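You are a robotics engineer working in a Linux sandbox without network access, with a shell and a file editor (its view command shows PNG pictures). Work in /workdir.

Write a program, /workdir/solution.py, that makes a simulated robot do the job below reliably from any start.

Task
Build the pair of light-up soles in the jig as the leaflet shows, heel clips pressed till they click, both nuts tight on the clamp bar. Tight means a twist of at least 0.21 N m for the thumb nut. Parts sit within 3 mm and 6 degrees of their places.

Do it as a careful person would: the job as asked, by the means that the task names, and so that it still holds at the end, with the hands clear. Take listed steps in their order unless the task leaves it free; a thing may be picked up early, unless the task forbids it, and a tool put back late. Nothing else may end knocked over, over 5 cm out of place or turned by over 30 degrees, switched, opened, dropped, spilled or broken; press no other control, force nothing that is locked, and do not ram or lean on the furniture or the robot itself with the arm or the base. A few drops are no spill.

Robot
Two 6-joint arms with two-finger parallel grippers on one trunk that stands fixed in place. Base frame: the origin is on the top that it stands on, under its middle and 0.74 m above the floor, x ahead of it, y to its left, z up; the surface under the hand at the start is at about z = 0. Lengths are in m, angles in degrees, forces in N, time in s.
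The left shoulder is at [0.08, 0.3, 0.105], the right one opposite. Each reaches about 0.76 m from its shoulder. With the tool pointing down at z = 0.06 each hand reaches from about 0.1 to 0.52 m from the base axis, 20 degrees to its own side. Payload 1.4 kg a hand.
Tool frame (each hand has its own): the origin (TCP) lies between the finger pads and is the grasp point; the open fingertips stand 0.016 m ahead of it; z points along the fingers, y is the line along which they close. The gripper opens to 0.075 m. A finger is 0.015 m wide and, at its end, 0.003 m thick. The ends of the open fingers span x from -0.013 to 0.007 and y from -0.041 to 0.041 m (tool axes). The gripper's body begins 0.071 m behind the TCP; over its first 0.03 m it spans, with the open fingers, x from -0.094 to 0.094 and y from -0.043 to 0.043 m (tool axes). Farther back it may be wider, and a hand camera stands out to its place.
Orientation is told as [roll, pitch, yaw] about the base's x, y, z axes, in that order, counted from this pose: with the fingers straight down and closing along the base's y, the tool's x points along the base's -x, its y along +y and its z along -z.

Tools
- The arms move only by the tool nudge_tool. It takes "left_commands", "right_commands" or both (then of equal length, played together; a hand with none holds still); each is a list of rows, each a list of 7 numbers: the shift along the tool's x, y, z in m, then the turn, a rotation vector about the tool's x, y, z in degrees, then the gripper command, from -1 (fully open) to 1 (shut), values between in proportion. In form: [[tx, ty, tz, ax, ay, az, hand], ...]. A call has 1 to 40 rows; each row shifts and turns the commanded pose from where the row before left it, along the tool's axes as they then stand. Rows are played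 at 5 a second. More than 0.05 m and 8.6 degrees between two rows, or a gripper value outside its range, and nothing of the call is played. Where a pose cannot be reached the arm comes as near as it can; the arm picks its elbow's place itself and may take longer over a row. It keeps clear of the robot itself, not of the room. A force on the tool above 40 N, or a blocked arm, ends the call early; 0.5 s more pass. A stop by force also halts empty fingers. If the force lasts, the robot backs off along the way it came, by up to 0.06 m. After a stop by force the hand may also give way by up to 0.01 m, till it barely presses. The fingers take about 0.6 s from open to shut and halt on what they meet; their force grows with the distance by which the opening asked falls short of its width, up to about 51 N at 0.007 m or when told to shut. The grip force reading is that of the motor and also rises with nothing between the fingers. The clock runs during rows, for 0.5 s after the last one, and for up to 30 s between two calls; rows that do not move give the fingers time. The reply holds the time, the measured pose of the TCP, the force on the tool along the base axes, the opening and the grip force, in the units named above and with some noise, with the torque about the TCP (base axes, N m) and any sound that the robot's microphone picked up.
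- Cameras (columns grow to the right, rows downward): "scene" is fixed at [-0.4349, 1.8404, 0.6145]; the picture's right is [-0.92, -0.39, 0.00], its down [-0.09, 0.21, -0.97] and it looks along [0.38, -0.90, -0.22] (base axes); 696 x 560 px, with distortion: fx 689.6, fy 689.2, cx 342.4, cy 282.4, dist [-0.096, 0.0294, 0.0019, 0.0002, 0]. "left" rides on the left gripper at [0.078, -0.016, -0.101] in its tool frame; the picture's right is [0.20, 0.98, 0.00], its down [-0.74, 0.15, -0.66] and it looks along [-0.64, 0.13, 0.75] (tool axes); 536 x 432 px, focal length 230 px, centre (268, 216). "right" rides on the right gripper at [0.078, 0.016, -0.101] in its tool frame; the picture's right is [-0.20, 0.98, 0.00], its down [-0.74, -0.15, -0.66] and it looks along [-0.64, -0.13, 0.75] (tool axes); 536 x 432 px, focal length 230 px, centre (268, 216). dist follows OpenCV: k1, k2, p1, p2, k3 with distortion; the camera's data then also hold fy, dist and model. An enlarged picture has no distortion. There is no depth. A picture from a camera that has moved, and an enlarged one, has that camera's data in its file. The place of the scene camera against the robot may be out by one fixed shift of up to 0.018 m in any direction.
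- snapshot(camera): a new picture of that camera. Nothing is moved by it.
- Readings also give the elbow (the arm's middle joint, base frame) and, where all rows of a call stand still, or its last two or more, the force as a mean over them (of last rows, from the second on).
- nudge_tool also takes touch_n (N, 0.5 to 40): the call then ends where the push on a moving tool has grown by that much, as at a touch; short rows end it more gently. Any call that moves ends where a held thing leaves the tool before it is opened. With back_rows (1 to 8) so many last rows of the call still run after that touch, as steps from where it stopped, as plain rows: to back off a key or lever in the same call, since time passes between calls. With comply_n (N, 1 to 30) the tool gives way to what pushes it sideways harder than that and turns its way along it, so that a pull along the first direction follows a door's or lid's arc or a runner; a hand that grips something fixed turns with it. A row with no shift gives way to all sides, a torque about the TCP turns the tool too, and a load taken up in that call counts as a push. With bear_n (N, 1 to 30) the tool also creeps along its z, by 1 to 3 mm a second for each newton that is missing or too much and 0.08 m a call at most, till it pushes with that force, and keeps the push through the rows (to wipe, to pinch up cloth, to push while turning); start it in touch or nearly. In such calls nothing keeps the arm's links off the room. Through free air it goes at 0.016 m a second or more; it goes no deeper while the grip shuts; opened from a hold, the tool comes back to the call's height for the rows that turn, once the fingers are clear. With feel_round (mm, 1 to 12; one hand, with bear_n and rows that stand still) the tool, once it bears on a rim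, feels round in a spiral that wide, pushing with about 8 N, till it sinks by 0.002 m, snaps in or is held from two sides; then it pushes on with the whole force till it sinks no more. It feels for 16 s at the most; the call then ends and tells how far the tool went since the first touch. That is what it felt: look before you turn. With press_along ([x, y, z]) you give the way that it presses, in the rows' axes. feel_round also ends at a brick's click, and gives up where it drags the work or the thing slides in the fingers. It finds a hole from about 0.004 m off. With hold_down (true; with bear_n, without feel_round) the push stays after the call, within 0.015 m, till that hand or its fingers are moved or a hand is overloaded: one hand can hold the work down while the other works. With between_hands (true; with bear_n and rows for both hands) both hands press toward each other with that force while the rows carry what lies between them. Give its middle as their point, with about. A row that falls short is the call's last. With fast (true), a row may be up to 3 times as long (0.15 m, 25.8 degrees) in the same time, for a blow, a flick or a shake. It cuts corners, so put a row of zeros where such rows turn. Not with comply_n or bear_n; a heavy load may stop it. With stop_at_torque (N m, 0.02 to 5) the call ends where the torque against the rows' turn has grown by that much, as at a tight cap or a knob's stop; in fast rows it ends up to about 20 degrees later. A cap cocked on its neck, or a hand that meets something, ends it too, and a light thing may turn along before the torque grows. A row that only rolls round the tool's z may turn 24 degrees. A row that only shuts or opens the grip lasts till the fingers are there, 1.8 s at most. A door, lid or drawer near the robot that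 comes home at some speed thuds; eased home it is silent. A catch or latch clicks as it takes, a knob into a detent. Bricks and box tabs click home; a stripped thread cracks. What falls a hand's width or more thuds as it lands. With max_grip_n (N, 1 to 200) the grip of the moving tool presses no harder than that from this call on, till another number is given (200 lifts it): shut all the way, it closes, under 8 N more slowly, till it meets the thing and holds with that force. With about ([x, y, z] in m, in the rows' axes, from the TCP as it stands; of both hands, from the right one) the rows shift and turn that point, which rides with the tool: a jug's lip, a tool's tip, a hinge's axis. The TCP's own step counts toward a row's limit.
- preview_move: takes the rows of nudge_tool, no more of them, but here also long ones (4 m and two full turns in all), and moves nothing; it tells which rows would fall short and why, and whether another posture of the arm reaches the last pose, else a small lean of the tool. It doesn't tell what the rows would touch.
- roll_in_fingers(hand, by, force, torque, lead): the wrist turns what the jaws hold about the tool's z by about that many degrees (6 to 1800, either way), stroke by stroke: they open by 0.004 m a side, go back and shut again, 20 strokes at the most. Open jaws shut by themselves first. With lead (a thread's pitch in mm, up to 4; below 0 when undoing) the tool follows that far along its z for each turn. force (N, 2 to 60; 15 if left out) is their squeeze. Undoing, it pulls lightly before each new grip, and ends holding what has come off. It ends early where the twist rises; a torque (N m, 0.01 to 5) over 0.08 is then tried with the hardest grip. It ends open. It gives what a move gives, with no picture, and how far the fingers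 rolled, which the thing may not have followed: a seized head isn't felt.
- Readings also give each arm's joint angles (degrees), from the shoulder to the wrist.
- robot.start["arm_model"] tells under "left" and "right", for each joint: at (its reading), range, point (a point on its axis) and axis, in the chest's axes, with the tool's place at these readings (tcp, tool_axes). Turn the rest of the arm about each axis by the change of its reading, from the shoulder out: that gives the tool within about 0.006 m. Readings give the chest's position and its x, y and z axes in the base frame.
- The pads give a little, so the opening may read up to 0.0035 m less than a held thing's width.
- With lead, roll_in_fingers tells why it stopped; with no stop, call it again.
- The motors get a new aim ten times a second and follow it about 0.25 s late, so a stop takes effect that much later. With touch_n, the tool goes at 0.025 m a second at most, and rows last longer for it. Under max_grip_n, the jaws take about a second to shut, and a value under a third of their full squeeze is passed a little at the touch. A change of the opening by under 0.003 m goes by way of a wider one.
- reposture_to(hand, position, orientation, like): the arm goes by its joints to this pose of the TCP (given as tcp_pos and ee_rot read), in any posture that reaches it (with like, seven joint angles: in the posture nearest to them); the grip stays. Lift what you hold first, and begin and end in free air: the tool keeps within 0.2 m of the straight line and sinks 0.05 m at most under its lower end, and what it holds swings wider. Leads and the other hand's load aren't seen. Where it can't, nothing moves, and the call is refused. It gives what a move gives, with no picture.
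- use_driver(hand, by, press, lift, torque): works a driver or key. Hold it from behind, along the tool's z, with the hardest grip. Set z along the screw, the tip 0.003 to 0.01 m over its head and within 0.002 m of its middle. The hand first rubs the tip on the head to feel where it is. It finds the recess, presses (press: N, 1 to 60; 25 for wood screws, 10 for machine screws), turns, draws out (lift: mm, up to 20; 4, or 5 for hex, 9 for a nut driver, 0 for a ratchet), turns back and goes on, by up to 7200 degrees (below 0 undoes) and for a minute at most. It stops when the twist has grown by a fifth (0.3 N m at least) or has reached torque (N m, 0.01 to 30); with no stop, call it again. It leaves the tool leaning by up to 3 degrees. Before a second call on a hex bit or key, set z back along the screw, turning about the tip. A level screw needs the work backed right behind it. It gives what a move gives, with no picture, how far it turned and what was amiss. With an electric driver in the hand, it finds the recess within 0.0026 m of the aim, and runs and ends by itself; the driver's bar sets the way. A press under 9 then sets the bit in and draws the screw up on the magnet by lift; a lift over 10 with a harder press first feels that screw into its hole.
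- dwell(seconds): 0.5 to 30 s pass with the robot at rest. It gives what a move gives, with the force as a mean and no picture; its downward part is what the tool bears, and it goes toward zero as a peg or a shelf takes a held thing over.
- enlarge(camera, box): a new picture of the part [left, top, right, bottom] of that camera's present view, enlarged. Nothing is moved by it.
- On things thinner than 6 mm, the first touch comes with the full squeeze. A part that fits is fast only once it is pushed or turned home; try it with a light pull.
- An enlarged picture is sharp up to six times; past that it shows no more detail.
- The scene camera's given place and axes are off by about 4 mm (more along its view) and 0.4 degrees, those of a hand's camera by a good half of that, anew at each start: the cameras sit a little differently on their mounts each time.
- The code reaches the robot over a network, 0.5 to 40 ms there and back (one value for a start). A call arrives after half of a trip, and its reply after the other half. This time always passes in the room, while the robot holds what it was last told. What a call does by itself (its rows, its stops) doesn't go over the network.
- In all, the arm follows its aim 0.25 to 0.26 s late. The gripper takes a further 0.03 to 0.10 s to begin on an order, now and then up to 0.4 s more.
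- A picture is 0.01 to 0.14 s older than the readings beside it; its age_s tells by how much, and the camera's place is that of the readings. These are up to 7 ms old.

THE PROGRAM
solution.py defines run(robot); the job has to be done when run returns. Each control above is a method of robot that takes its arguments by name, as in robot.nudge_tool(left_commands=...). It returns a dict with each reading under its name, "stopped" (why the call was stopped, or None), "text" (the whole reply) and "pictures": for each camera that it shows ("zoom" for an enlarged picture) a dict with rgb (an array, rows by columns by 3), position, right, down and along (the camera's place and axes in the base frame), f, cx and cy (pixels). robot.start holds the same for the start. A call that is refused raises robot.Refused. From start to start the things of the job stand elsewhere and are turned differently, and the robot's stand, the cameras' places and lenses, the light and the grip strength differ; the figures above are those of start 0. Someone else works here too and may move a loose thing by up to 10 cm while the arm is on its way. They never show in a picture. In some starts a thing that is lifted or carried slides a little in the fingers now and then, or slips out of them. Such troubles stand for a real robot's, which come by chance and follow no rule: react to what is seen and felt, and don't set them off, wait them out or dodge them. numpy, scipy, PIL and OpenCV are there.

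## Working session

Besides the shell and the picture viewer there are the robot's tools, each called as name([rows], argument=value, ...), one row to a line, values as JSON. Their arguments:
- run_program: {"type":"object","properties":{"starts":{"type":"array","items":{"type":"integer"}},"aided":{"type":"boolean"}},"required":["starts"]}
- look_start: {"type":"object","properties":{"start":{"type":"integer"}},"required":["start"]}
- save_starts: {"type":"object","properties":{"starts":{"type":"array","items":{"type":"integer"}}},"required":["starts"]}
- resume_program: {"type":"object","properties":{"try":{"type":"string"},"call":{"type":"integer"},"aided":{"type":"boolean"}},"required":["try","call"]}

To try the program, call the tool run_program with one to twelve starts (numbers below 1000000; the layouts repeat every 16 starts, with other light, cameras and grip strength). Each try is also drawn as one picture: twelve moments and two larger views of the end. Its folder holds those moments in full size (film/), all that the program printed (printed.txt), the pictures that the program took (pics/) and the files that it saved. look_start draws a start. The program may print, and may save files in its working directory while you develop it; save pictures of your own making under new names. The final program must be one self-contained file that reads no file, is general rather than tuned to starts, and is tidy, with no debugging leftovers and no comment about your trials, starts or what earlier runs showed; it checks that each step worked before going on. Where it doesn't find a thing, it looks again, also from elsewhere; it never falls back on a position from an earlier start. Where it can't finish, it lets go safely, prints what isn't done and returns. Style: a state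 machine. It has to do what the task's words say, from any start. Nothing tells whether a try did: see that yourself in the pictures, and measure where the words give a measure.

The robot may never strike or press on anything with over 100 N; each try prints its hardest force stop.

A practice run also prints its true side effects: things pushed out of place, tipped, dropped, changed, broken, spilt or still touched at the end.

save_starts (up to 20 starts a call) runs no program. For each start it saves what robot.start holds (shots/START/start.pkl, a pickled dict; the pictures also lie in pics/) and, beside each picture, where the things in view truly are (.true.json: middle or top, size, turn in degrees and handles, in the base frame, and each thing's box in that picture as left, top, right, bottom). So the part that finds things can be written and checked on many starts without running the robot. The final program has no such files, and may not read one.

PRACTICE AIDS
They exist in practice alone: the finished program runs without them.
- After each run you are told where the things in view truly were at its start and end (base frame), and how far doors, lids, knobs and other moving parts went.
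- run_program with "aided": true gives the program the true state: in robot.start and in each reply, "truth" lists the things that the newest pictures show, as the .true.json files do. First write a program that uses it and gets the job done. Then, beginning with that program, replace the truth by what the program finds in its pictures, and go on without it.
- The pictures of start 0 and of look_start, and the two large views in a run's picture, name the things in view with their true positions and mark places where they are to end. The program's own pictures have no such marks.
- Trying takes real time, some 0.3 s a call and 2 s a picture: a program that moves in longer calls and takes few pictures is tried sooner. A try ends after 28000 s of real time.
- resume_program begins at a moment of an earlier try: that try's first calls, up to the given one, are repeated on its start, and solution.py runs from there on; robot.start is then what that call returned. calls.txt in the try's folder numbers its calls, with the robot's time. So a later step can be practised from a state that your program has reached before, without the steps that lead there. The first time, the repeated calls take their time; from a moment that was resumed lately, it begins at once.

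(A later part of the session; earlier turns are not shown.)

```bash
cd /workdir; cp -r src bak/src5; cat src/a_geom.py src/b_vision.py
```

```text
"""Builds a pair of light-up soles in the jig, in the order that the leaflet shows.

The hand cameras do the measuring: the edges of known shapes are fitted to the pictures. That
tells where a loose part lies, how it sits in the fingers and where the hand truly is over the
jig. A state machine takes each part from the bench to its place and checks every step.
"""
import collections
import copy
import functools
import itertools

import cv2
import numpy as np
from scipy.interpolate import CubicSpline
from scipy.linalg import block_diag
from scipy.spatial.transform import Rotation

MM = 0.001
DEG = np.pi / 180
HANDS = ("left", "right")
UP = np.array([0.0, 0.0, 1.0])
TOOL_DOWN = np.diag([-1.0, 1.0, -1.0])


# ------------------------------------------------------------------------------------ geometry

def turn(vector):
    return cv2.Rodrigues(np.array(vector, float))[0]


def turn_vector(matrix):
    return Rotation.from_matrix(matrix[:3, :3]).as_rotvec()


def pose(rotation=None, position=(0, 0, 0)):
    result = np.eye(4)
    if rotation is not None:
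        result[:3, :3] = rotation
    result[:3, 3] = position
    return result


def flat_pose(x, y, z=0.0, yaw=0.0):
    return pose(turn([0, 0, yaw]), (x, y, z))


def inverse(frame):
    return pose(frame[:3, :3].T, -frame[:3, :3].T @ frame[:3, 3])


def apply(frame, points):
    return np.asarray(points) @ frame[:3, :3].T + frame[:3, 3]


def shifted(frame, offset):
    return pose(frame[:3, :3], frame[:3, 3] + offset)


def yaw_of(frame):
    return np.arctan2(frame[1, 0], frame[0, 0])


def tilt_of(frame):
    return np.arccos(np.clip(abs(frame[2, 2]), 0, 1))


def wrap(angle, period=2 * np.pi):
    return (angle + period / 2) % period - period / 2


def unit(vectors):
    return vectors / np.maximum(np.linalg.norm(vectors, axis=-1, keepdims=True), 1e-12)


def nearest_rotation(matrix):
    left, _, right = np.linalg.svd(np.asarray(matrix, float))
    return left @ right


def difference(start, end):
    """Shift and turn, along the common axes, that lead from one pose to another."""
    return np.r_[end[:3, 3] - start[:3, 3], turn_vector(end[:3, :3] @ start[:3, :3].T)]


def moved(frame, step):
    return pose(turn(step[3:]) @ frame[:3, :3], frame[:3, 3] + step[:3])


def smooth_loop(points, count):
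    points = np.vstack([points, points[:1]]).astype(float)
    length = np.r_[0, np.cumsum(np.linalg.norm(np.diff(points, axis=0), axis=1))]
    return CubicSpline(length, points, bc_type="periodic")(np.arange(count) * length[-1] / count)


def inset(loop, distance):
    """Moves an anticlockwise loop inward."""
    along = unit(np.roll(loop, -1, 0) - np.roll(loop, 1, 0))
    return loop + np.c_[-along[:, 1], along[:, 0]] * np.reshape(distance, (-1, 1))


def rounded_box(length, width, radius, centre=(0, 0), steps=6):
    corners = []
    for quarter, (sx, sy) in enumerate([(1, 1), (-1, 1), (-1, -1), (1, -1)]):
        angle = (quarter + np.linspace(0, 1, steps + 1)) * np.pi / 2
        middle = [sx * (length / 2 - radius), sy * (width / 2 - radius)]
        corners.append(middle + radius * np.c_[np.cos(angle), np.sin(angle)])
    return np.vstack(corners) + centre


def circle(diameter, centre=(0, 0), steps=24):
    angle = np.arange(steps) * 2 * np.pi / steps
    return diameter / 2 * np.c_[np.cos(angle), np.sin(angle)] + centre


def mirrored(loop, sign):
    return loop if sign > 0 else (loop * [1, -1])[::-1]


# -------------------------------------------------------------------------------------- shapes

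TOP, FOOT, LIGHT_PAINT, DARK_PAINT, SHINY = range(5)
COLOURS = ("bench", "slate", "lilac", "white", "green", "black", "orange", "blue", "pink", "red",
           "gold", "brass", "steel")


class Solid:
    """Height maps of the top and the underside of a body, for testing lines of sight."""
    CELL = 0.5

    def __init__(self, layers):
        points = np.vstack([loop for loop, _, _ in layers])
        self.low = np.r_[points.min(0) - 1, min(layer[1] for layer in layers)]
        self.high = np.r_[points.max(0) + 1, max(layer[2] for layer in layers)]
        size = np.ceil((self.high - self.low)[:2] / self.CELL).astype(int) + 1
        self.bottom = np.full(size[::-1], 1.0, np.float32)
        self.top = np.zeros(size[::-1], np.float32)
        for loop, bottom, top in layers:
            corners = [np.round((loop - self.low[:2]) / self.CELL * 16).astype(np.int32)]
            cv2.fillPoly(self.bottom, corners, float(bottom), shift=4)
            cv2.fillPoly(self.top, corners, float(top), shift=4)
        empty = cv2.dilate((self.top <= self.bottom).astype(np.uint8), np.ones((3, 3))) > 0
        self.top = cv2.erode(self.top, np.ones((3, 3)))
        self.top[empty] = -1

    def contains(self, points):
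        cell = np.round((points[..., :2] - self.low[:2]) / self.CELL).astype(int)
        col = np.clip(cell[..., 0], 0, self.top.shape[1] - 1)
        row = np.clip(cell[..., 1], 0, self.top.shape[0] - 1)
        return (points[..., 2] > self.bottom[row, col]) & (points[..., 2] < self.top[row, col])

    def hides(self, points, eye):
        ray = eye - points
        ray[np.abs(ray) < 1e-6] = 1e-6
        first, second = (self.low - points) / ray, (self.high - points) / ray
        enter = np.maximum(np.minimum(first, second).max(1), 0.5 / np.linalg.norm(ray, axis=1))
        leave = np.minimum(np.maximum(first, second).min(1), 1)
        hit = enter < leave
        along = enter[hit, None] + (leave - enter)[hit, None] * np.linspace(0.01, 0.99, 28)
        hit[hit] = self.contains(points[hit, None] + along[..., None] * ray[hit, None]).any(1)
        return hit


class Shape:
    """A body as a camera sees it: points along its edges. It is described in millimetres.

    Each row of `edges` holds a point, the tangent, the direction into the face of known colour,
    the kind of edge, the colour and the length of edge that the point stands for.
    """

    def __init__(self, colour, outline, height, spacing=2.0):
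        self.colour, self.outline, self.spacing = colour, outline, spacing
        self.height, self.radius = height * MM, np.linalg.norm(outline, axis=1).max() * MM
        self.edges = np.zeros((0, 12))
        self.walls, self.solids, self.layers = [], [], []
        self.roughness = 0.2 * MM

    def edge(self, loop, z, kind=TOP, colour=None, closed=True):
        """Adds a level edge; its face lies to the left of the way in which it runs."""
        ends = np.vstack([loop, loop[:1]]) if closed else np.asarray(loop)
        length = np.r_[0, np.cumsum(np.linalg.norm(np.diff(ends, axis=0), axis=1))]
        count = max(3, int(round(length[-1] / self.spacing)))
        at = (np.arange(count) + 0.5) * length[-1] / count

        def point(offset):
            return np.c_[np.interp(at + offset, length, ends[:, 0]),
                         np.interp(at + offset, length, ends[:, 1])]

        tangent = np.c_[unit(point(0.3) - point(-0.3)), np.zeros(count)]
        inward = np.tile(UP, (count, 1)) if kind == FOOT else np.cross(UP, tangent)
        tags = [kind, COLOURS.index(colour or self.colour), length[-1] / count]
        rows = np.c_[point(0), np.full(count, z), tangent, inward, np.tile(tags, (count, 1))]
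        self.edges = np.vstack([self.edges, rows])

    def line(self, start, end, inward):
        """Adds a straight edge in any direction."""
        count = max(2, int(np.linalg.norm(end - start) / self.spacing))
        tags = [*unit(end - start), *inward, TOP, COLOURS.index(self.colour), self.spacing]
        self.edges = np.vstack([self.edges, [[*(start + share * (end - start)), *tags]
                                             for share in np.linspace(0.15, 0.8, count)]])

    def wall(self, loop, bottom, top, colour=None, closed=True):
        """Adds an upright wall, whose outline depends on where it is seen from."""
        self.walls.append((loop, bottom, top, COLOURS.index(colour or self.colour), closed))

    def block(self, loop, bottom, top):
        self.edge(loop, top)
        self.edge(loop, bottom, FOOT)
        self.wall(loop, bottom, top)

    def solid(self, *layers):
        """Adds matter from layers (loop, underside, top), later ones drawn over earlier ones."""
        self.layers += layers
        self.solids.append(Solid(layers))

    def edges_seen_from(self, eye):
        edges = self.edges
        outward = np.cross(edges[:, 3:6], UP)
        facing = np.sum(outward * unit(eye - edges[:, :3]), 1)
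        rows = [edges[np.where(edges[:, 9] == FOOT, facing > 0.12, eye[2] > edges[:, 2])]]
        for loop, bottom, top, colour, closed in self.walls:
            along = unit(np.roll(loop, -1, 0) - loop)
            front = np.sum(np.c_[along[:, 1], -along[:, 0]] * (eye[:2] - loop), 1) > 0
            for i in np.flatnonzero(front != np.roll(front, 1)):
                before = along[i - 1]
                convex = before[0] * along[i, 1] - before[1] * along[i, 0] > 0
                if convex and (closed or 0 < i < len(loop) - 1):
                    inward = along[i] if front[i] else -before
                    inward = unit(inward + 0.5 * np.array([-along[i, 1], along[i, 0]]))
                    count = max(2, int((top - bottom) / self.spacing))
                    heights = bottom + (top - bottom) * np.linspace(0.15, 0.85, count)
                    rows.append([[*loop[i], z, *UP, *inward, 0, FOOT, colour, self.spacing]
                                 for z in heights])
        return np.vstack(rows)


# -------------------------------------------------------------------------------------- vision

BENCH_CHROMA = np.array([-0.38, 0.08])
NEARBY = tuple(itertools.product((0, 3, -3), repeat=2))


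def ramp(values, low, high):
    return np.clip((values - low) / (high - low), 0, 1)


def chroma(rgb):
    logs = np.log(np.maximum(rgb, 0) + 6.0)
    return logs[..., 0] - logs[..., 1], logs[..., 2] - logs[..., 1]


def bench_colour(rgb):
    """The colour of the bench top in a picture; None if too little of it shows."""
    pixels = cv2.blur(rgb, (3, 3))[::3, ::3].reshape(-1, 3).astype(np.float32)
    tints = np.stack(chroma(pixels), 1)
    centre = BENCH_CHROMA
    for radius in (0.16, 0.12, 0.09, 0.07):
        near = np.linalg.norm(tints - centre, axis=1) < radius
        if near.sum() < 400:
            return None
        centre = np.median(tints[near], 0)
    return np.median(pixels[near], 0)


def likeness(colour, rgb, bench):
    """How much pixels look like the named colour (0 to 1), given the colour of the bench."""
    cast = (np.array(chroma(bench)) - BENCH_CHROMA).tolist()
    red, blue = chroma(rgb)
    red, blue = red - cast[0], blue - cast[1]
    light = rgb[..., 1] / float(bench[1])
    grey = (ramp(red, -0.27, -0.19) * ramp(red, 0.16, 0.08)
            * ramp(blue, 0.30, 0.22) * ramp(blue, -0.25, -0.12))
    if colour == "bench":
        return (ramp(red, -0.2, -0.28) * ramp(red, -0.75, -0.6)
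                * ramp(blue, -0.12, -0.03) * ramp(blue, 0.3, 0.2))
    if colour == "slate":
        return grey * ramp(light, 1.3, 1.0)
    if colour == "white":
        return grey * ramp(light, 0.45, 0.8)
    if colour == "black":
        return ramp(light, 0.7, 0.5) * np.maximum(grey, ramp(light, 0.3, 0.2))
    if colour == "steel":
        return ramp(red, -0.3, -0.2) * ramp(red, 0.35, 0.2) * ramp(blue, -0.4, -0.2)
    if colour == "lilac":
        return ramp(blue, 0.16, 0.3) * ramp(red, -0.25, -0.1)
    if colour == "green":
        return ramp(blue, -0.08, -0.2) * ramp(red, -0.3, -0.45)
    if colour == "blue":
        return ramp(blue, 0.2, 0.32) * ramp(red, -0.25, -0.42)
    if colour == "pink":
        return (ramp(red, 0.04, 0.13) * ramp(red, 0.75, 0.6)
                * ramp(blue, -0.08, 0.02) * ramp(blue - red, 0.2, 0.1))
    if colour == "red":
        return ramp(red, 0.4, 0.6) * ramp(blue, -0.45, -0.3)
    if colour == "orange":
        return ramp(blue, -0.3, -0.5) * ramp(red, 0.33, 0.43)
    brass = ramp(blue, -0.25, -0.5)
    return brass if colour == "brass" else brass * ramp(red, 0.48, 0.38) * ramp(red, -0.45, -0.3)


class Picture:
    """A camera's picture; `free` marks the pixels that the gripper does not cover."""

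    def __init__(self, shot, bench):
        self.rgb = shot["rgb"]
        self.focal = shot["f"]
        self.centre = np.array([shot["cx"], shot["cy"]]) - 0.5
        self.size = np.array(self.rgb.shape[1::-1])
        self.bench = bench
        self.free = np.ones(self.rgb.shape[:2], np.uint8)

    def mask(self, colour):
        smooth = cv2.GaussianBlur(self.rgb.astype(np.float32), (0, 0), 0.6)
        return likeness(colour, smooth, self.bench) > 0.5

    def bare(self):
        return self.mask("bench")

    def project(self, points):
        return self.focal * points[..., :2] / np.maximum(points[..., 2:], 1e-3) + self.centre

    def rays(self, pixels):
        flat = (np.asarray(pixels, float) - self.centre) / self.focal
        return np.concatenate([flat, np.ones_like(flat[..., :1])], -1)

    def shows(self, pixels, margin=2):
        inside = ((pixels > margin) & (pixels < self.size - 1 - margin)).all(-1)
        cell = np.clip(pixels.round(), 0, self.size - 1).astype(int)
        return inside & (self.free[cell[..., 1], cell[..., 0]] > 0)

    def sample(self, pixels):
        return cv2.remap(self.rgb.astype(np.float32), pixels.astype(np.float32), None,
                         cv2.INTER_LINEAR, borderMode=cv2.BORDER_REPLICATE)

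    def cover(self, points, margin):
        hull = cv2.convexHull(self.project(points).round().clip(-9000, 9000).astype(np.int32))
        cv2.fillConvexPoly(self.free, hull, 0)
        cv2.polylines(self.free, [hull], True, 0, max(1, int(2 * margin * self.focal)))

    def match_edges(self, edges, reach):
        """Looks across each edge for the step in colour that belongs to it.

        Gives the pixel that was found, the direction of the search and the strength of the find.
        """
        pixel = self.project(edges[:, :3])
        along = unit(self.project(edges[:, :3] + 1e-4 * edges[:, 3:6]) - pixel)
        across = np.c_[along[:, 1], -along[:, 0]]
        inward = self.project(edges[:, :3] + 1e-4 * edges[:, 6:9]) - pixel
        across *= -np.sign(np.sum(across * inward, 1) + 1e-12)[:, None]
        limit = np.clip(reach * self.focal / edges[:, 2], 1.6, 28)
        span = int(np.ceil(limit.max())) + 3
        offsets = np.arange(-span, span + 0.1, 0.5)
        line = pixel[:, None] + offsets[None, :, None] * across[:, None]
        rgb = sum(self.sample(line + side * along[:, None]) for side in (-1.2, 0, 1.2)) / 3
        inner, outer = rgb[:, :-6], rgb[:, 6:]
        slope = rgb[:, 4:-2] - rgb[:, 2:-4]
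        steep = np.linalg.norm(slope, axis=2)
        darker = ramp((inner - outer).sum(2) / (inner.sum(2) + 30), 0.0, 0.05)
        score = np.zeros_like(steep)
        for colour in np.unique(edges[:, 10]).astype(int):
            rows = edges[:, 10] == colour
            like = likeness(COLOURS[colour], rgb[rows], self.bench)
            top = (edges[rows, 9] == TOP)[:, None]
            alike = like[:, 6:] * (1 - top * (0.5 + 0.5 * darker[rows]))
            score[rows] = 0.25 + 0.75 * like[:, :-6] * (1 - alike)
        light, dark = edges[:, 9] == LIGHT_PAINT, edges[:, 9] == DARK_PAINT
        score[light] = darker[light]
        score[dark] = ramp((outer - inner).sum(2) / (outer.sum(2) + 30), 0.0, 0.05)[dark]
        score[edges[:, 9] == SHINY] = 1
        grain = 5 + 0.06 * np.minimum(inner.mean(2), outer.mean(2))
        score *= steep ** 2 / (steep ** 2 + grain ** 2)
        peak = (steep >= np.roll(steep, 1, 1)) & (steep > np.roll(steep, -1, 1))
        offsets = offsets[3:-3]
        score *= peak & (np.abs(offsets) <= limit[:, None])
        score[:, [0, -1]] = 0
        best = np.argmax(score * np.exp(-0.7 * (offsets / limit[:, None]) ** 2), 1)
        best = best.clip(1, len(offsets) - 2)
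        rows = np.arange(len(edges))
        before, at, after = (steep[rows, best + k] for k in (-1, 0, 1))
        fine = np.clip(0.25 * (before - after) / np.minimum(before - 2 * at + after, -1e-6),
                       -0.25, 0.25)
        found = pixel + (offsets[best] + fine)[:, None] * across
        return found, across, score[rows, best] * self.shows(found)


def visible_edges(bodies, others):
    """The edge points of bodies (shape, pose in the camera) that nothing hides, in the camera."""
    rows = []
    for shape, frame in bodies:
        edges = shape.edges_seen_from(inverse(frame)[:3, 3] / MM)
        edges[:, :3] = apply(frame, edges[:, :3] * MM)
        edges[:, 3:6] = edges[:, 3:6] @ frame[:3, :3].T
        edges[:, 6:9] = edges[:, 6:9] @ frame[:3, :3].T
        rows.append(edges)
    edges = np.vstack(rows)
    edges = edges[(edges[:, 2] > 0.02) & (np.abs(edges[:, :2]).max(1) < 1.3 * edges[:, 2])]
    for shape, frame in list(bodies) + list(others):
        back = inverse(frame)
        for solid in shape.solids:
            edges = edges[~solid.hides(apply(back, edges[:, :3]) / MM, back[:3, 3] / MM)]
    return edges


class Fit:
    """The outcome of `fit_edges`.

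    `frame` is where the pivot is seen from the camera; `step` is its shift and turn, in its own
    frame, and `spread` their covariance. `seen` is the length of
    edge in view (mm) and `support` the part of it that was found where it belongs.
    """

    def __init__(self, pivot, step, spread, seen, support):
        self.frame = pivot @ moved(np.eye(4), step)
        self.step, self.spread, self.seen, self.support = step, spread, seen, support


def fit_edges(pictures, bodies, pivot, doubt, reach, others=(), start=None):
    """Moves bodies, as one, till their edges lie on those in pictures taken from one place.

    `doubt` holds the six standard deviations of their pose in the frame `pivot`, `reach` is how
    far off their edges may be at first, and `others` are bodies that may hide them.
    """
    prior = np.diag(1 / np.square(doubt))
    step = np.zeros(6) if start is None else np.array(start, float)
    to_pivot, weight, seen, support = inverse(pivot), prior, 0.0, 0.0
    pictures = sorted(pictures, key=lambda picture: -picture.focal)
    reaches = [reach]
    while reaches[-1] > 1.2 * MM:
        reaches.append(reaches[-1] * 0.62)
    for reach in reaches + [1.0 * MM]:
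        change = pivot @ moved(np.eye(4), step) @ to_pivot
        edges = visible_edges([(shape, change @ frame) for shape, frame in bodies], others)
        matches, seen = [], 0.0
        for picture in pictures:
            mine = picture.shows(picture.project(edges[:, :3]), 4)
            if mine.any():
                found, across, strength = picture.match_edges(edges[mine], reach)
                matches.append(np.c_[
                    apply(to_pivot @ inverse(change), edges[mine, :3]), picture.rays(found)[:, :2],
                    across, strength, edges[mine, 11], np.full(mine.sum(), picture.focal)])
            edges = edges[~mine]
        if not matches:
            return Fit(pivot, step, np.linalg.inv(prior), 0.0, 0.0)
        matches = np.vstack(matches)
        local, ray, across = matches[:, :3], matches[:, 3:5], matches[:, 5:7]
        strength, length, focal = matches[:, 7:].T
        for _ in range(4):
            turned = local @ turn(step[3:]).T
            point = apply(pivot, turned + step[:3])
            flat = point[:, :2] / point[:, 2:]
            miss = np.sum((ray - flat) * across, 1) * point[:, 2]
            normal = np.c_[across, -np.sum(across * flat, 1)] @ pivot[:3, :3]
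            slopes = np.c_[normal, np.cross(turned, normal)]
            noise = np.hypot(bodies[0][0].roughness, 0.3 * point[:, 2] / focal)
            scale = np.maximum(1.5 * noise, 0.4 * reach)
            trust = ramp(strength, 0.08, 0.5) / (1 + (miss / scale) ** 2) ** 2
            weights = trust * length / 8 / np.maximum(noise, 0.25 * reach) ** 2
            weight = prior + slopes.T @ (slopes * weights[:, None])
            step = step + np.linalg.solve(weight, slopes.T @ (weights * miss) - prior @ step)
        seen = length.sum()
        support = length[(strength > 0.15) & (np.abs(miss) < 2.5 * noise)].sum() / seen
    return Fit(pivot, step, np.linalg.inv(weight), seen, support)


def fit_with_care(pictures, bodies, pivot, doubt, reach, others=(), shifts=NEARBY):
    """As `fit_edges`, but a poor fit is tried again from some shifted poses."""
    best = fit_edges(pictures, bodies, pivot, doubt, reach, others)
    for x, y in shifts:
        if best.support > 0.92:
            break
        start = [x * MM, y * MM, 0, 0, 0, 0]
        fit = fit_edges(pictures, bodies, pivot, doubt, 2 * MM, others, start)
        best = fit if fit.support > best.support + 0.02 else best
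    return best


def blobs(picture, colour, smallest=12):
    """The patches of a colour: for each its pixels and the share of bench around it."""
    mask = (picture.mask(colour) & picture.free).astype(np.uint8)
    if colour in ("black", "white", "slate"):
        mask = cv2.morphologyEx(mask, cv2.MORPH_OPEN, np.ones((3, 3)))
    count, labels, stats, _ = cv2.connectedComponentsWithStats(
        cv2.morphologyEx(mask, cv2.MORPH_CLOSE, np.ones((3, 3))))
    for label, (left, top, width, height, area) in enumerate(stats[1:], 1):
        if area >= smallest:
            corner = np.maximum([left - 6, top - 6], 0)
            box = np.s_[corner[1]:top + height + 6, corner[0]:left + width + 6]
            pixels = np.argwhere(labels[box] == label)[:, ::-1].astype(np.int32)
            hull = cv2.fillConvexPoly(np.zeros_like(mask[box]), cv2.convexHull(pixels), 1)
            ring = cv2.dilate(hull, np.ones((11, 11))) > cv2.dilate(hull, np.ones((5, 5)))
            ring &= picture.free[box] > 0
            yield pixels + corner, picture.bare[box][ring].mean() if ring.any() else 0.0


def on_plane(picture, camera, pixels, height):
    """Where the lines of sight through pixels meet a level plane."""
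    rays = picture.rays(pixels) @ camera[:3, :3].T
    return camera[:3, 3] + rays * ((height - camera[2, 3]) / np.minimum(rays[..., 2:], -1e-3))


def plan_view(picture, camera, centre, height, cells, cell):
    """A level plane as seen from above: its colours, which cells show, and where they are."""
    steps = (np.arange(2 * cells + 1) - cells) * cell
    grid = np.stack([*np.meshgrid(centre[0] + steps, centre[1] + steps),
                     np.full((len(steps), len(steps)), height)], -1)
    points = apply(inverse(camera), grid)
    pixels = picture.project(points).clip(-9000, 9000)
    return picture.sample(pixels), picture.shows(pixels, 0) & (points[..., 2] > 0.01), grid


def match_outline(picture, camera, shape, centre, base, leeway, yaws):
    """Slides and turns a shape's silhouette over the picture near a point of a level plane.

    Gives for each yaw the best match as (score up to 1, pose).
    """
    cell = np.clip(shape.radius / 30, 1 * MM, 4 * MM)
    top = base + shape.height
    sweep = (camera[:2, 3] - centre[:2]) * shape.height / (camera[2, 3] - base)
    half = int((shape.radius + np.linalg.norm(sweep)) / cell) + 5
    rgb, shown, grid = plan_view(picture, camera, centre, top, half + int(leeway / cell), cell)
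    like = (likeness(shape.colour, rgb, picture.bench) * shown).astype(np.float32)
    inside = (like - likeness("bench", rgb, picture.bench) * shown).astype(np.float32)
    results = []
    for yaw in yaws:
        outline = shape.outline * MM @ turn([0, 0, yaw])[:2, :2].T
        template = np.zeros((2 * half + 1, 2 * half + 1), np.uint8)
        for share in np.linspace(0, 1, 9):
            corners = ((outline + share * sweep) / cell + half) * 16
            cv2.fillPoly(template, [corners.round().astype(np.int32)], 1, shift=4)
        ring = cv2.dilate(template, np.ones((9, 9))) - template
        scores = (cv2.matchTemplate(inside, template.astype(np.float32), cv2.TM_CCORR)
                  - cv2.matchTemplate(like, ring.astype(np.float32), cv2.TM_CCORR))
        _, score, _, (col, row) = cv2.minMaxLoc(scores / template.sum())
        results.append((score, flat_pose(*grid[row + half, col + half, :2], base, yaw)))
    return results
```

```bash
cd /workdir; cat src/c_models.py src/d_arm.py
```

```text
# --------------------------------------------------------------------------- the parts and the jig
# Each shape has its origin under its middle and its x toward the toe; sizes are in millimetres.

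SOLE = smooth_loop([
    (-84.0, 0.0), (-83.2, -9.4), (-80.3, -18.3), (-73.7, -24.6), (-65.2, -28.4), (-55.9, -29.5),
    (-46.5, -29.5), (-37.1, -28.8), (-27.7, -28.3), (-18.2, -28.1), (-8.9, -29.0), (0.3, -30.4),
    (9.5, -32.3), (18.7, -34.3), (28.1, -35.7), (37.5, -36.5), (47.0, -36.1), (56.4, -34.7),
    (65.6, -31.6), (73.8, -26.4), (80.1, -18.9), (83.4, -9.6), (83.9, 0.0), (82.1, 9.2),
    (78.2, 17.6), (72.1, 24.6), (64.5, 29.7), (56.0, 33.0), (46.9, 35.3), (37.5, 36.4),
    (28.0, 36.3), (18.5, 35.3), (9.2, 33.7), (0.0, 32.3), (-9.1, 31.1), (-18.2, 30.1),
    (-27.6, 29.5), (-37.1, 29.3), (-46.5, 29.5), (-55.9, 29.4), (-65.1, 28.0), (-73.4, 24.2),
    (-79.7, 18.0), (-83.0, 9.4)], 176)
LETTERS = {
    1: [[(50, 37), (-50, 37), (-50, -37), (-34, -37), (-34, 16), (50, 16)]],
    -1: [[(50, 46), (-50, 46), (-50, 25), (-12, 25), (-12, 1), (-50, -23), (-50, -46), (-8, -19),
          (-3, -30), (7, -39), (21, -42), (37, -36), (46, -23), (50, -5)],
         [(34, 25), (34, -5), (29, -17), (20, -21), (9, -17), (4, -5), (4, 25)]]}
SLOT = 54.5
PLATE_TOP, POST_TOP, BAR_TOP, STUD_TOP = 12.0, 40.5, 52.3, 66.3
STUD = np.array([35.0, 122.0])
MIDSOLE_TOP = 20.0
POCKETS = {"light module": (-54.8, 32, 28, 3.1), "arch shank": (-12.9, 36, 18, 4.0),
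           "gel pad": (40.0, 34, 44, 14.1)}


def add_letter(shape, side, centre, size, z, kind):
    for loop in LETTERS[side]:
        shape.edge(np.array(loop) * size / 100 + centre, z, kind)


@functools.lru_cache
def jig_shape(bare_slots=(1, -1)):
    plate = rounded_box(209, 289, 0.5, steps=2)
    jig = Shape("slate", plate, PLATE_TOP, spacing=3.0)
    jig.edge(plate, PLATE_TOP - 0.6)
    jig.edge(plate, 0, FOOT)
    jig.solid((plate, 0, PLATE_TOP - 0.6))
    for side, middle, size in ((1, (0.15, 53.55), 32.9), (-1, (0.0, -54.65), 28.2)):
        if side in bare_slots:
            jig.edge(mirrored(SOLE + [0, SLOT], side), PLATE_TOP + 0.2, LIGHT_PAINT)
            add_letter(jig, side, middle, size, PLATE_TOP + 0.2, LIGHT_PAINT)
        for end in (92, -92):
            jig.edge(circle(8.1, (end, side * 132)), PLATE_TOP + 1.1, LIGHT_PAINT)
        stud = STUD * [1, side]
        jig.edge(circle(22.2, stud), POST_TOP - 0.3, LIGHT_PAINT)
        jig.solid((circle(22, stud), PLATE_TOP, POST_TOP - 0.3))
        jig.solid((circle(8, stud), POST_TOP, STUD_TOP))
    return jig


def outsole_shape(side):
    outline = mirrored(inset(SOLE, 0.15), side)
    hollow = inset(outline, 2.6)
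    outsole = Shape("lilac", outline, 11)
    outsole.edge(outline, 11)
    outsole.edge(outline, 0, FOOT)
    outsole.edge(hollow[::-1], 11)
    outsole.solid((outline, 0, 11), (hollow, 0, 3.2))
    middle, size = ((36.9, -1.05), 21.6) if side > 0 else ((36.85, -0.2), 20.8)
    add_letter(outsole, side, middle, size, 3.35, LIGHT_PAINT)
    return outsole


def midsole_shape(side):
    outline, top = inset(SOLE, 0.12), MIDSOLE_TOP
    front, back = np.arange(45, 132), np.r_[132:176, 0:45]
    rim = inset(outline, 3.05)[front][::-1]
    midsole = Shape("white", mirrored(outline, side), top)
    midsole.edge(mirrored(outline[back], side), top, closed=False)
    midsole.edge(mirrored(outline[front], side), top + 2.9, closed=False)
    midsole.edge(mirrored(rim, side), top + 2.9, closed=False)
    midsole.edge(mirrored(outline, side), 8, FOOT)
    layers = [(outline, 8, top), (inset(outline, 4), 0, top),
              (np.vstack([outline[front], rim]), 8, top + 2.9)]
    for x, length, width, radius in POCKETS.values():
        pocket = rounded_box(length + 1, width + 1, radius + 0.55, (x, -0.5))
        midsole.edge(mirrored(pocket, side)[::-1], top)
        layers.append((pocket, 0, top - 12))
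    midsole.solid(*[(mirrored(loop, side), low, high) for loop, low, high in layers])
    middle, size = ((14.5, -0.67), 10.4) if side > 0 else ((14.55, 0.17), 10.05)
    add_letter(midsole, side, middle, size, top, DARK_PAINT)
    return midsole


def block_shape(colour, outline, height, spacing=1.5):
    block = Shape(colour, outline, height, spacing)
    block.block(outline, 0, height)
    block.solid((outline, 0, height))
    return block


def insole_shape(side):
    insole = block_shape("pink", mirrored(inset(SOLE, 4.4), side), 4.2, 2.0)
    add_letter(insole, side, (-53.8, 6.65), 12, 4.2, DARK_PAINT)
    return insole


def insert_shape(name, colour):
    scale = 0.987 if name == "gel pad" else 0.993
    return block_shape(colour, scale * rounded_box(*POCKETS[name][1:]), 11.4)


def clip_shape():
    half = inset(SOLE, -np.interp(range(176), [10, 24], [3.4, 3.7]))[:25] + [67, 0]
    arc = np.vstack([(half[1:] * [1, -1])[::-1], half])
    along = unit(np.gradient(arc, axis=0))
    inward = np.c_[-along[:, 1], along[:, 0]]
    wall, ledge = np.vstack([arc, (arc + 2.8 * inward)[::-1]]), (arc + 6.0 * inward)[::-1]
    clip = Shape("blue", np.vstack([arc, (arc + 4 * inward)[::-1]]), 18.8, spacing=1.5)
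    clip.edge(wall, 18.8)
    clip.edge(arc, -0.3, FOOT, closed=False)
    clip.wall(wall, 0, 18.8)
    clip.edge(ledge, 7.2, closed=False)
    clip.solid((np.vstack([arc, ledge]), 4.6, 7.2), (wall, 0, 18.8))
    return clip


def bar_shape():
    bar = block_shape("red", rounded_box(276, 27.9, 0.5, steps=2), 11.6, 2.5)
    for end in (1, -1):
        bar.edge(circle(9.3, (end * STUD[1], 0))[::-1], 11.6)
    return bar


def nut_shape():
    rim = circle(29.1, steps=36)
    nut = Shape("brass", rim, 16, spacing=1.0)
    nut.edge(rim, 16, SHINY)
    nut.edge(circle(8.5)[::-1], 16, SHINY)
    nut.edge(rim, 5.3, FOOT)
    nut.wall(rim, 5.3, 16)
    nut.solid((rim, 5.3, 16), (circle(16), 0, 16))
    nut.colour, nut.roughness = "gold", 0.35 * MM
    return nut


def fingers_shape():
    """The outlines that a hand's camera sees of its fingers, wide open, in the grip frame."""
    outer = [(-5.73, 24.43, 67.9), (-5.57, 7.58, 27.17), (-5.47, 2.82, 0.04)]
    inner = [(-5.29, 0.17, -0.25), (5.63, 0.09, 0.08), (18.48, 0.12, 14.33), (45.6, 1.95, 44.45)]
    fingers = Shape("slate", circle(80), 70)
    for side in (1, -1):
        corners = (np.array(outer + inner) + [0, 37.5, 0]) * [1, side, 1]
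        for i, (start, end) in enumerate(zip(corners, corners[1:])):
            inward = (0, 0, 1) if i == 2 else (0, -side if i < 2 else side, 0)
            fingers.line(start, end, inward)
    return fingers


SHAPES = {("jig", 0): jig_shape(), ("heel clip", 0): clip_shape(), ("clamp bar", 0): bar_shape(),
          ("thumb nut", 0): nut_shape(), ("fingers", 0): fingers_shape()}
SHAPES.update({(name, 0): insert_shape(name, colour)
               for name, colour in zip(POCKETS, ("green", "black", "orange"))})
SHAPES.update({(name, side): build(side) for side in (1, -1) for name, build in
               (("outsole", outsole_shape), ("midsole", midsole_shape), ("insole", insole_shape))})


# ---------------------------------------------------------------------------------------- arms
# Poses of a hand are those of its grip frame: the origin lies between the fingertips, z points
# back along the fingers, y is the way they close and x points away from the camera.

GRIP = pose(TOOL_DOWN, (0, 0, 16.3 * MM))
WIDE_OPEN = 75 * MM
JOINTS = [0, 1, 3, 4, 5, 6]
UPRIGHT = np.array([0, 0, 90, 90, 90, 0]) * DEG


class Linkage:
    """The joints of an arm as the robot describes them."""

    def __init__(self, start, hand):
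        model, chest = start["arm_model"][hand], np.array(start["chest position"])
        self.zero = np.array(model["at"])[JOINTS] * DEG
        self.limits = np.array(model["range"])[JOINTS] * DEG
        self.points = np.array(model["point"])[JOINTS] + chest
        self.axes = unit(np.array(model["axis"], float)[JOINTS])
        self.end = pose(nearest_rotation(np.transpose(model["tool_axes"])),
                        np.array(model["tcp"]) + chest) @ GRIP
        self.end, self.points, self.axes = self.chain(UPRIGHT)
        self.zero, self.foot = UPRIGHT, self.points[0] * [1, 1, 0]
        self.senses = np.sign(self.axes[range(6), [2, 1, 1, 1, 0, 2]])
        self.wrist = np.array([self.points[5, 0], self.foot[1], self.points[4, 2]])
        places = np.vstack([self.points[1:4], self.wrist]) - self.foot
        self.shoulder = places[0, 0] + 1j * places[0, 2]
        self.links = np.diff(places[:, 0] + 1j * places[:, 2])

    def chain(self, joints):
        """The grip frame and the joints' points and axes."""
        frame, points, axes = np.eye(4), [], []
        for point, axis, angle in zip(self.points, self.axes, joints - self.zero):
            points.append(apply(frame, point))
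            axes.append(frame[:3, :3] @ axis)
            rotation = turn(axis * angle)
            frame = frame @ pose(rotation, point - rotation @ point)
        return frame @ self.end, np.array(points), np.array(axes)

    def slopes(self, joints, point):
        """How a point of the hand shifts and turns with each joint."""
        _, points, axes = self.chain(joints)
        return np.c_[np.cross(axes, point - points), axes].T

    def solve(self, frames):
        """The joint angles, elbow up, for a frame or a stack of them, and whether they exist."""
        rotation = frames[..., :3, :3] @ self.end[:3, :3].T
        wrist = frames[..., :3, 3] + rotation @ (self.wrist - self.end[:3, 3]) - self.foot
        swing = np.arctan2(wrist[..., 1], wrist[..., 0])
        cos, sin = np.cos(swing)[..., None], np.sin(swing)[..., None]
        ahead = cos * rotation[..., 0, :] + sin * rotation[..., 1, :]
        aside = cos * rotation[..., 1, :] - sin * rotation[..., 0, :]
        pitch = np.arctan2(ahead[..., 2], rotation[..., 2, 2])
        upper, fore, drop = self.links
        span = (np.hypot(wrist[..., 0], wrist[..., 1]) + 1j * wrist[..., 2]
                - drop * np.exp(-1j * pitch) - self.shoulder)
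        bend = (abs(upper) ** 2 + abs(span) ** 2 - abs(fore) ** 2) / (2 * abs(upper) * abs(span))
        rise = np.angle(span) + np.arccos(np.clip(bend, -1, 1))
        shoulder = np.angle(upper) - rise
        elbow = np.angle(fore) - np.angle(span - abs(upper) * np.exp(1j * rise))
        joints = UPRIGHT + self.senses * np.stack([
            swing, shoulder, elbow - shoulder, pitch - elbow,
            -np.arcsin(np.clip(aside[..., 2], -1, 1)), np.arctan2(aside[..., 0], aside[..., 1])], -1)
        return joints, np.abs(bend) < 0.99

    def joints_at(self, frame):
        """As `solve`, refined so that `chain` gives the same frame back."""
        joints = self.solve(frame)[0]
        miss = difference(self.chain(joints)[0], frame)
        return joints + np.linalg.lstsq(self.slopes(joints, frame[:3, 3]), miss, rcond=1e-2)[0]


class Calibration:
    """Learns how far a hand truly is from where the motors say, from things seen lying level.

    The unknowns are six joint offsets, the give of four joints under the arm's weight, the height
    and tilt of the arm's foot, a shift and turn of the hand, and the place and yaw of each
    landmark: a thing that has not moved between its sightings.
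    """
    OFFSETS, GIVE, FOOT, HAND = slice(0, 6), slice(6, 10), slice(10, 13), slice(13, 19)
    PLAY = np.array([0.1, 0.05, 0.05, 0.08, 0.08, 0.08]) * DEG

    def __init__(self, linkage):
        self.linkage, self.landmarks, self.anchor = linkage, [], np.eye(4)
        self.values = np.r_[np.zeros(6), np.array([0.07, 0, 0.65, 0.7]) * DEG,
                            -2 * MM, 0, -0.7 * DEG, np.zeros(6)]
        self.spread = np.diag(np.square(np.r_[
            np.array([0.3, 0.7, 0.8, 3, 2, 2, 0.08, 0.15, 0.15, 0.25]) * DEG,
            3 * MM, 0.5 * DEG, 0.8 * DEG, np.array([1, 1, 1]) * MM, np.full(3, 0.3 * DEG)]))

    def torques(self, joints):
        frame, points, axes = self.linkage.chain(joints)
        masses = np.array([points[2], points[3], apply(frame, [0, 0, 0.106])])
        weights = np.array([[0.7, 0.4, 1], [0, 0.4, 1], [0, 0, 1], [0, 0, 1]])
        levers = weights @ masses - weights.sum(1)[:, None] * points[1:5]
        return np.sum(np.cross(levers, -9.81 * UP) * axes[1:5], 1)

    def errors(self, joints, values):
        return values[self.OFFSETS] + np.r_[0, values[self.GIVE] * self.torques(joints), 0]

    def ends(self, values):
        """What comes before the first joint and after the last one."""
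        foot = pose(None, self.linkage.foot)
        lean = moved(np.eye(4), np.r_[0, 0, values[self.FOOT], 0])
        return self.anchor @ foot @ lean @ inverse(foot), moved(np.eye(4), values[self.HAND])

    def true_frame(self, joints, values=None):
        values = self.values if values is None else values
        before, after = self.ends(values)
        return before @ self.linkage.chain(joints + self.errors(joints, values))[0] @ after

    def joints_for(self, frame):
        """The joint readings at which the hand truly has this pose."""
        before, after = self.ends(self.values)
        joints = self.linkage.joints_at(inverse(before) @ frame @ inverse(after))
        return joints - self.errors(joints - self.values[self.OFFSETS], self.values)

    def room(self, frames):
        """How far the joints, true and as read, stay from their limits at these true poses."""
        before, after = self.ends(self.values)
        joints, reached = self.linkage.solve(inverse(before) @ frames @ inverse(after))
        errors, doubt = self.values[self.OFFSETS], 2 * np.sqrt(np.diag(self.spread)[self.OFFSETS])
        low = self.linkage.limits[:, 0] + np.maximum(errors + doubt, 0)
        high = self.linkage.limits[:, 1] + np.minimum(errors - doubt, 0)
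        return np.where(reached, np.minimum(joints - low, high - joints).min(-1), -np.pi)

    def slopes(self, joints, values, point):
        """How a point of the hand truly shifts and turns with each unknown."""
        point = apply(inverse(self.anchor), point)
        by_joint = self.linkage.slopes(joints + self.errors(joints, values), point)
        frame, level = inverse(self.anchor) @ self.true_frame(joints, values), np.eye(3)[:2]
        return np.c_[by_joint, by_joint[:, 1:5] * self.torques(joints), np.r_[UP, 0, 0, 0],
                     np.c_[np.cross(level, point - self.linkage.foot), level].T,
                     np.r_[frame[:3, :3], np.zeros((3, 3))],
                     np.c_[np.cross(frame[:3, :3].T, point - frame[:3, 3]), frame[:3, :3].T].T,
                     np.zeros((6, 3 * len(self.landmarks)))]

    def slot(self, landmark):
        return self.HAND.stop + 3 * self.landmarks.index(landmark) + np.arange(3)

    def place(self, landmark, height):
        x, y, yaw = self.values[self.slot(landmark)]
        return flat_pose(x, y, height, yaw)

    def forget(self, landmark):
        if landmark in self.landmarks:
            keep = np.delete(np.arange(len(self.values)), self.slot(landmark))
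            self.values, self.spread = self.values[keep], self.spread[np.ix_(keep, keep)]
            self.landmarks.remove(landmark)

    def learn(self, joints, seen, spread, height, landmark):
        """Takes in a thing's pose in the grip frame; False if that does not fit what is known."""
        guess = self.true_frame(joints) @ seen
        if landmark not in self.landmarks:
            self.landmarks.append(landmark)
            self.values = np.r_[self.values, guess[:2, 3], yaw_of(guess)]
            self.spread = block_diag(self.spread, 0.01 * np.eye(3))
        slot = self.slot(landmark)
        axes, play = np.kron(np.eye(2), guess[:3, :3]), self.linkage.slopes(joints, guess[:3, 3])
        noise = (2 * axes @ spread @ axes.T + (play * self.PLAY ** 2) @ play.T
                 + np.diag(np.square([0.3 * MM] * 3 + [0.06 * DEG] * 3)))
        values = self.values
        for _ in range(2):
            frame = self.true_frame(joints, values) @ seen
            x, y, yaw = values[slot]
            yaw = yaw_of(frame) - wrap(yaw_of(frame) - yaw, np.pi)
            slopes = self.slopes(joints, values, frame[:3, 3])
            slopes[[0, 1, 5], slot] = -1
            miss = difference(flat_pose(x, y, height, yaw), frame)
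            surprise = slopes @ (values - self.values) - miss
            weight = np.linalg.inv(slopes @ self.spread @ slopes.T + noise)
            gain = self.spread @ slopes.T @ weight
            values = self.values + gain @ surprise
        if surprise @ weight @ surprise > 35:
            return False
        self.values, self.spread = values, self.spread - gain @ slopes @ self.spread
        return True
```

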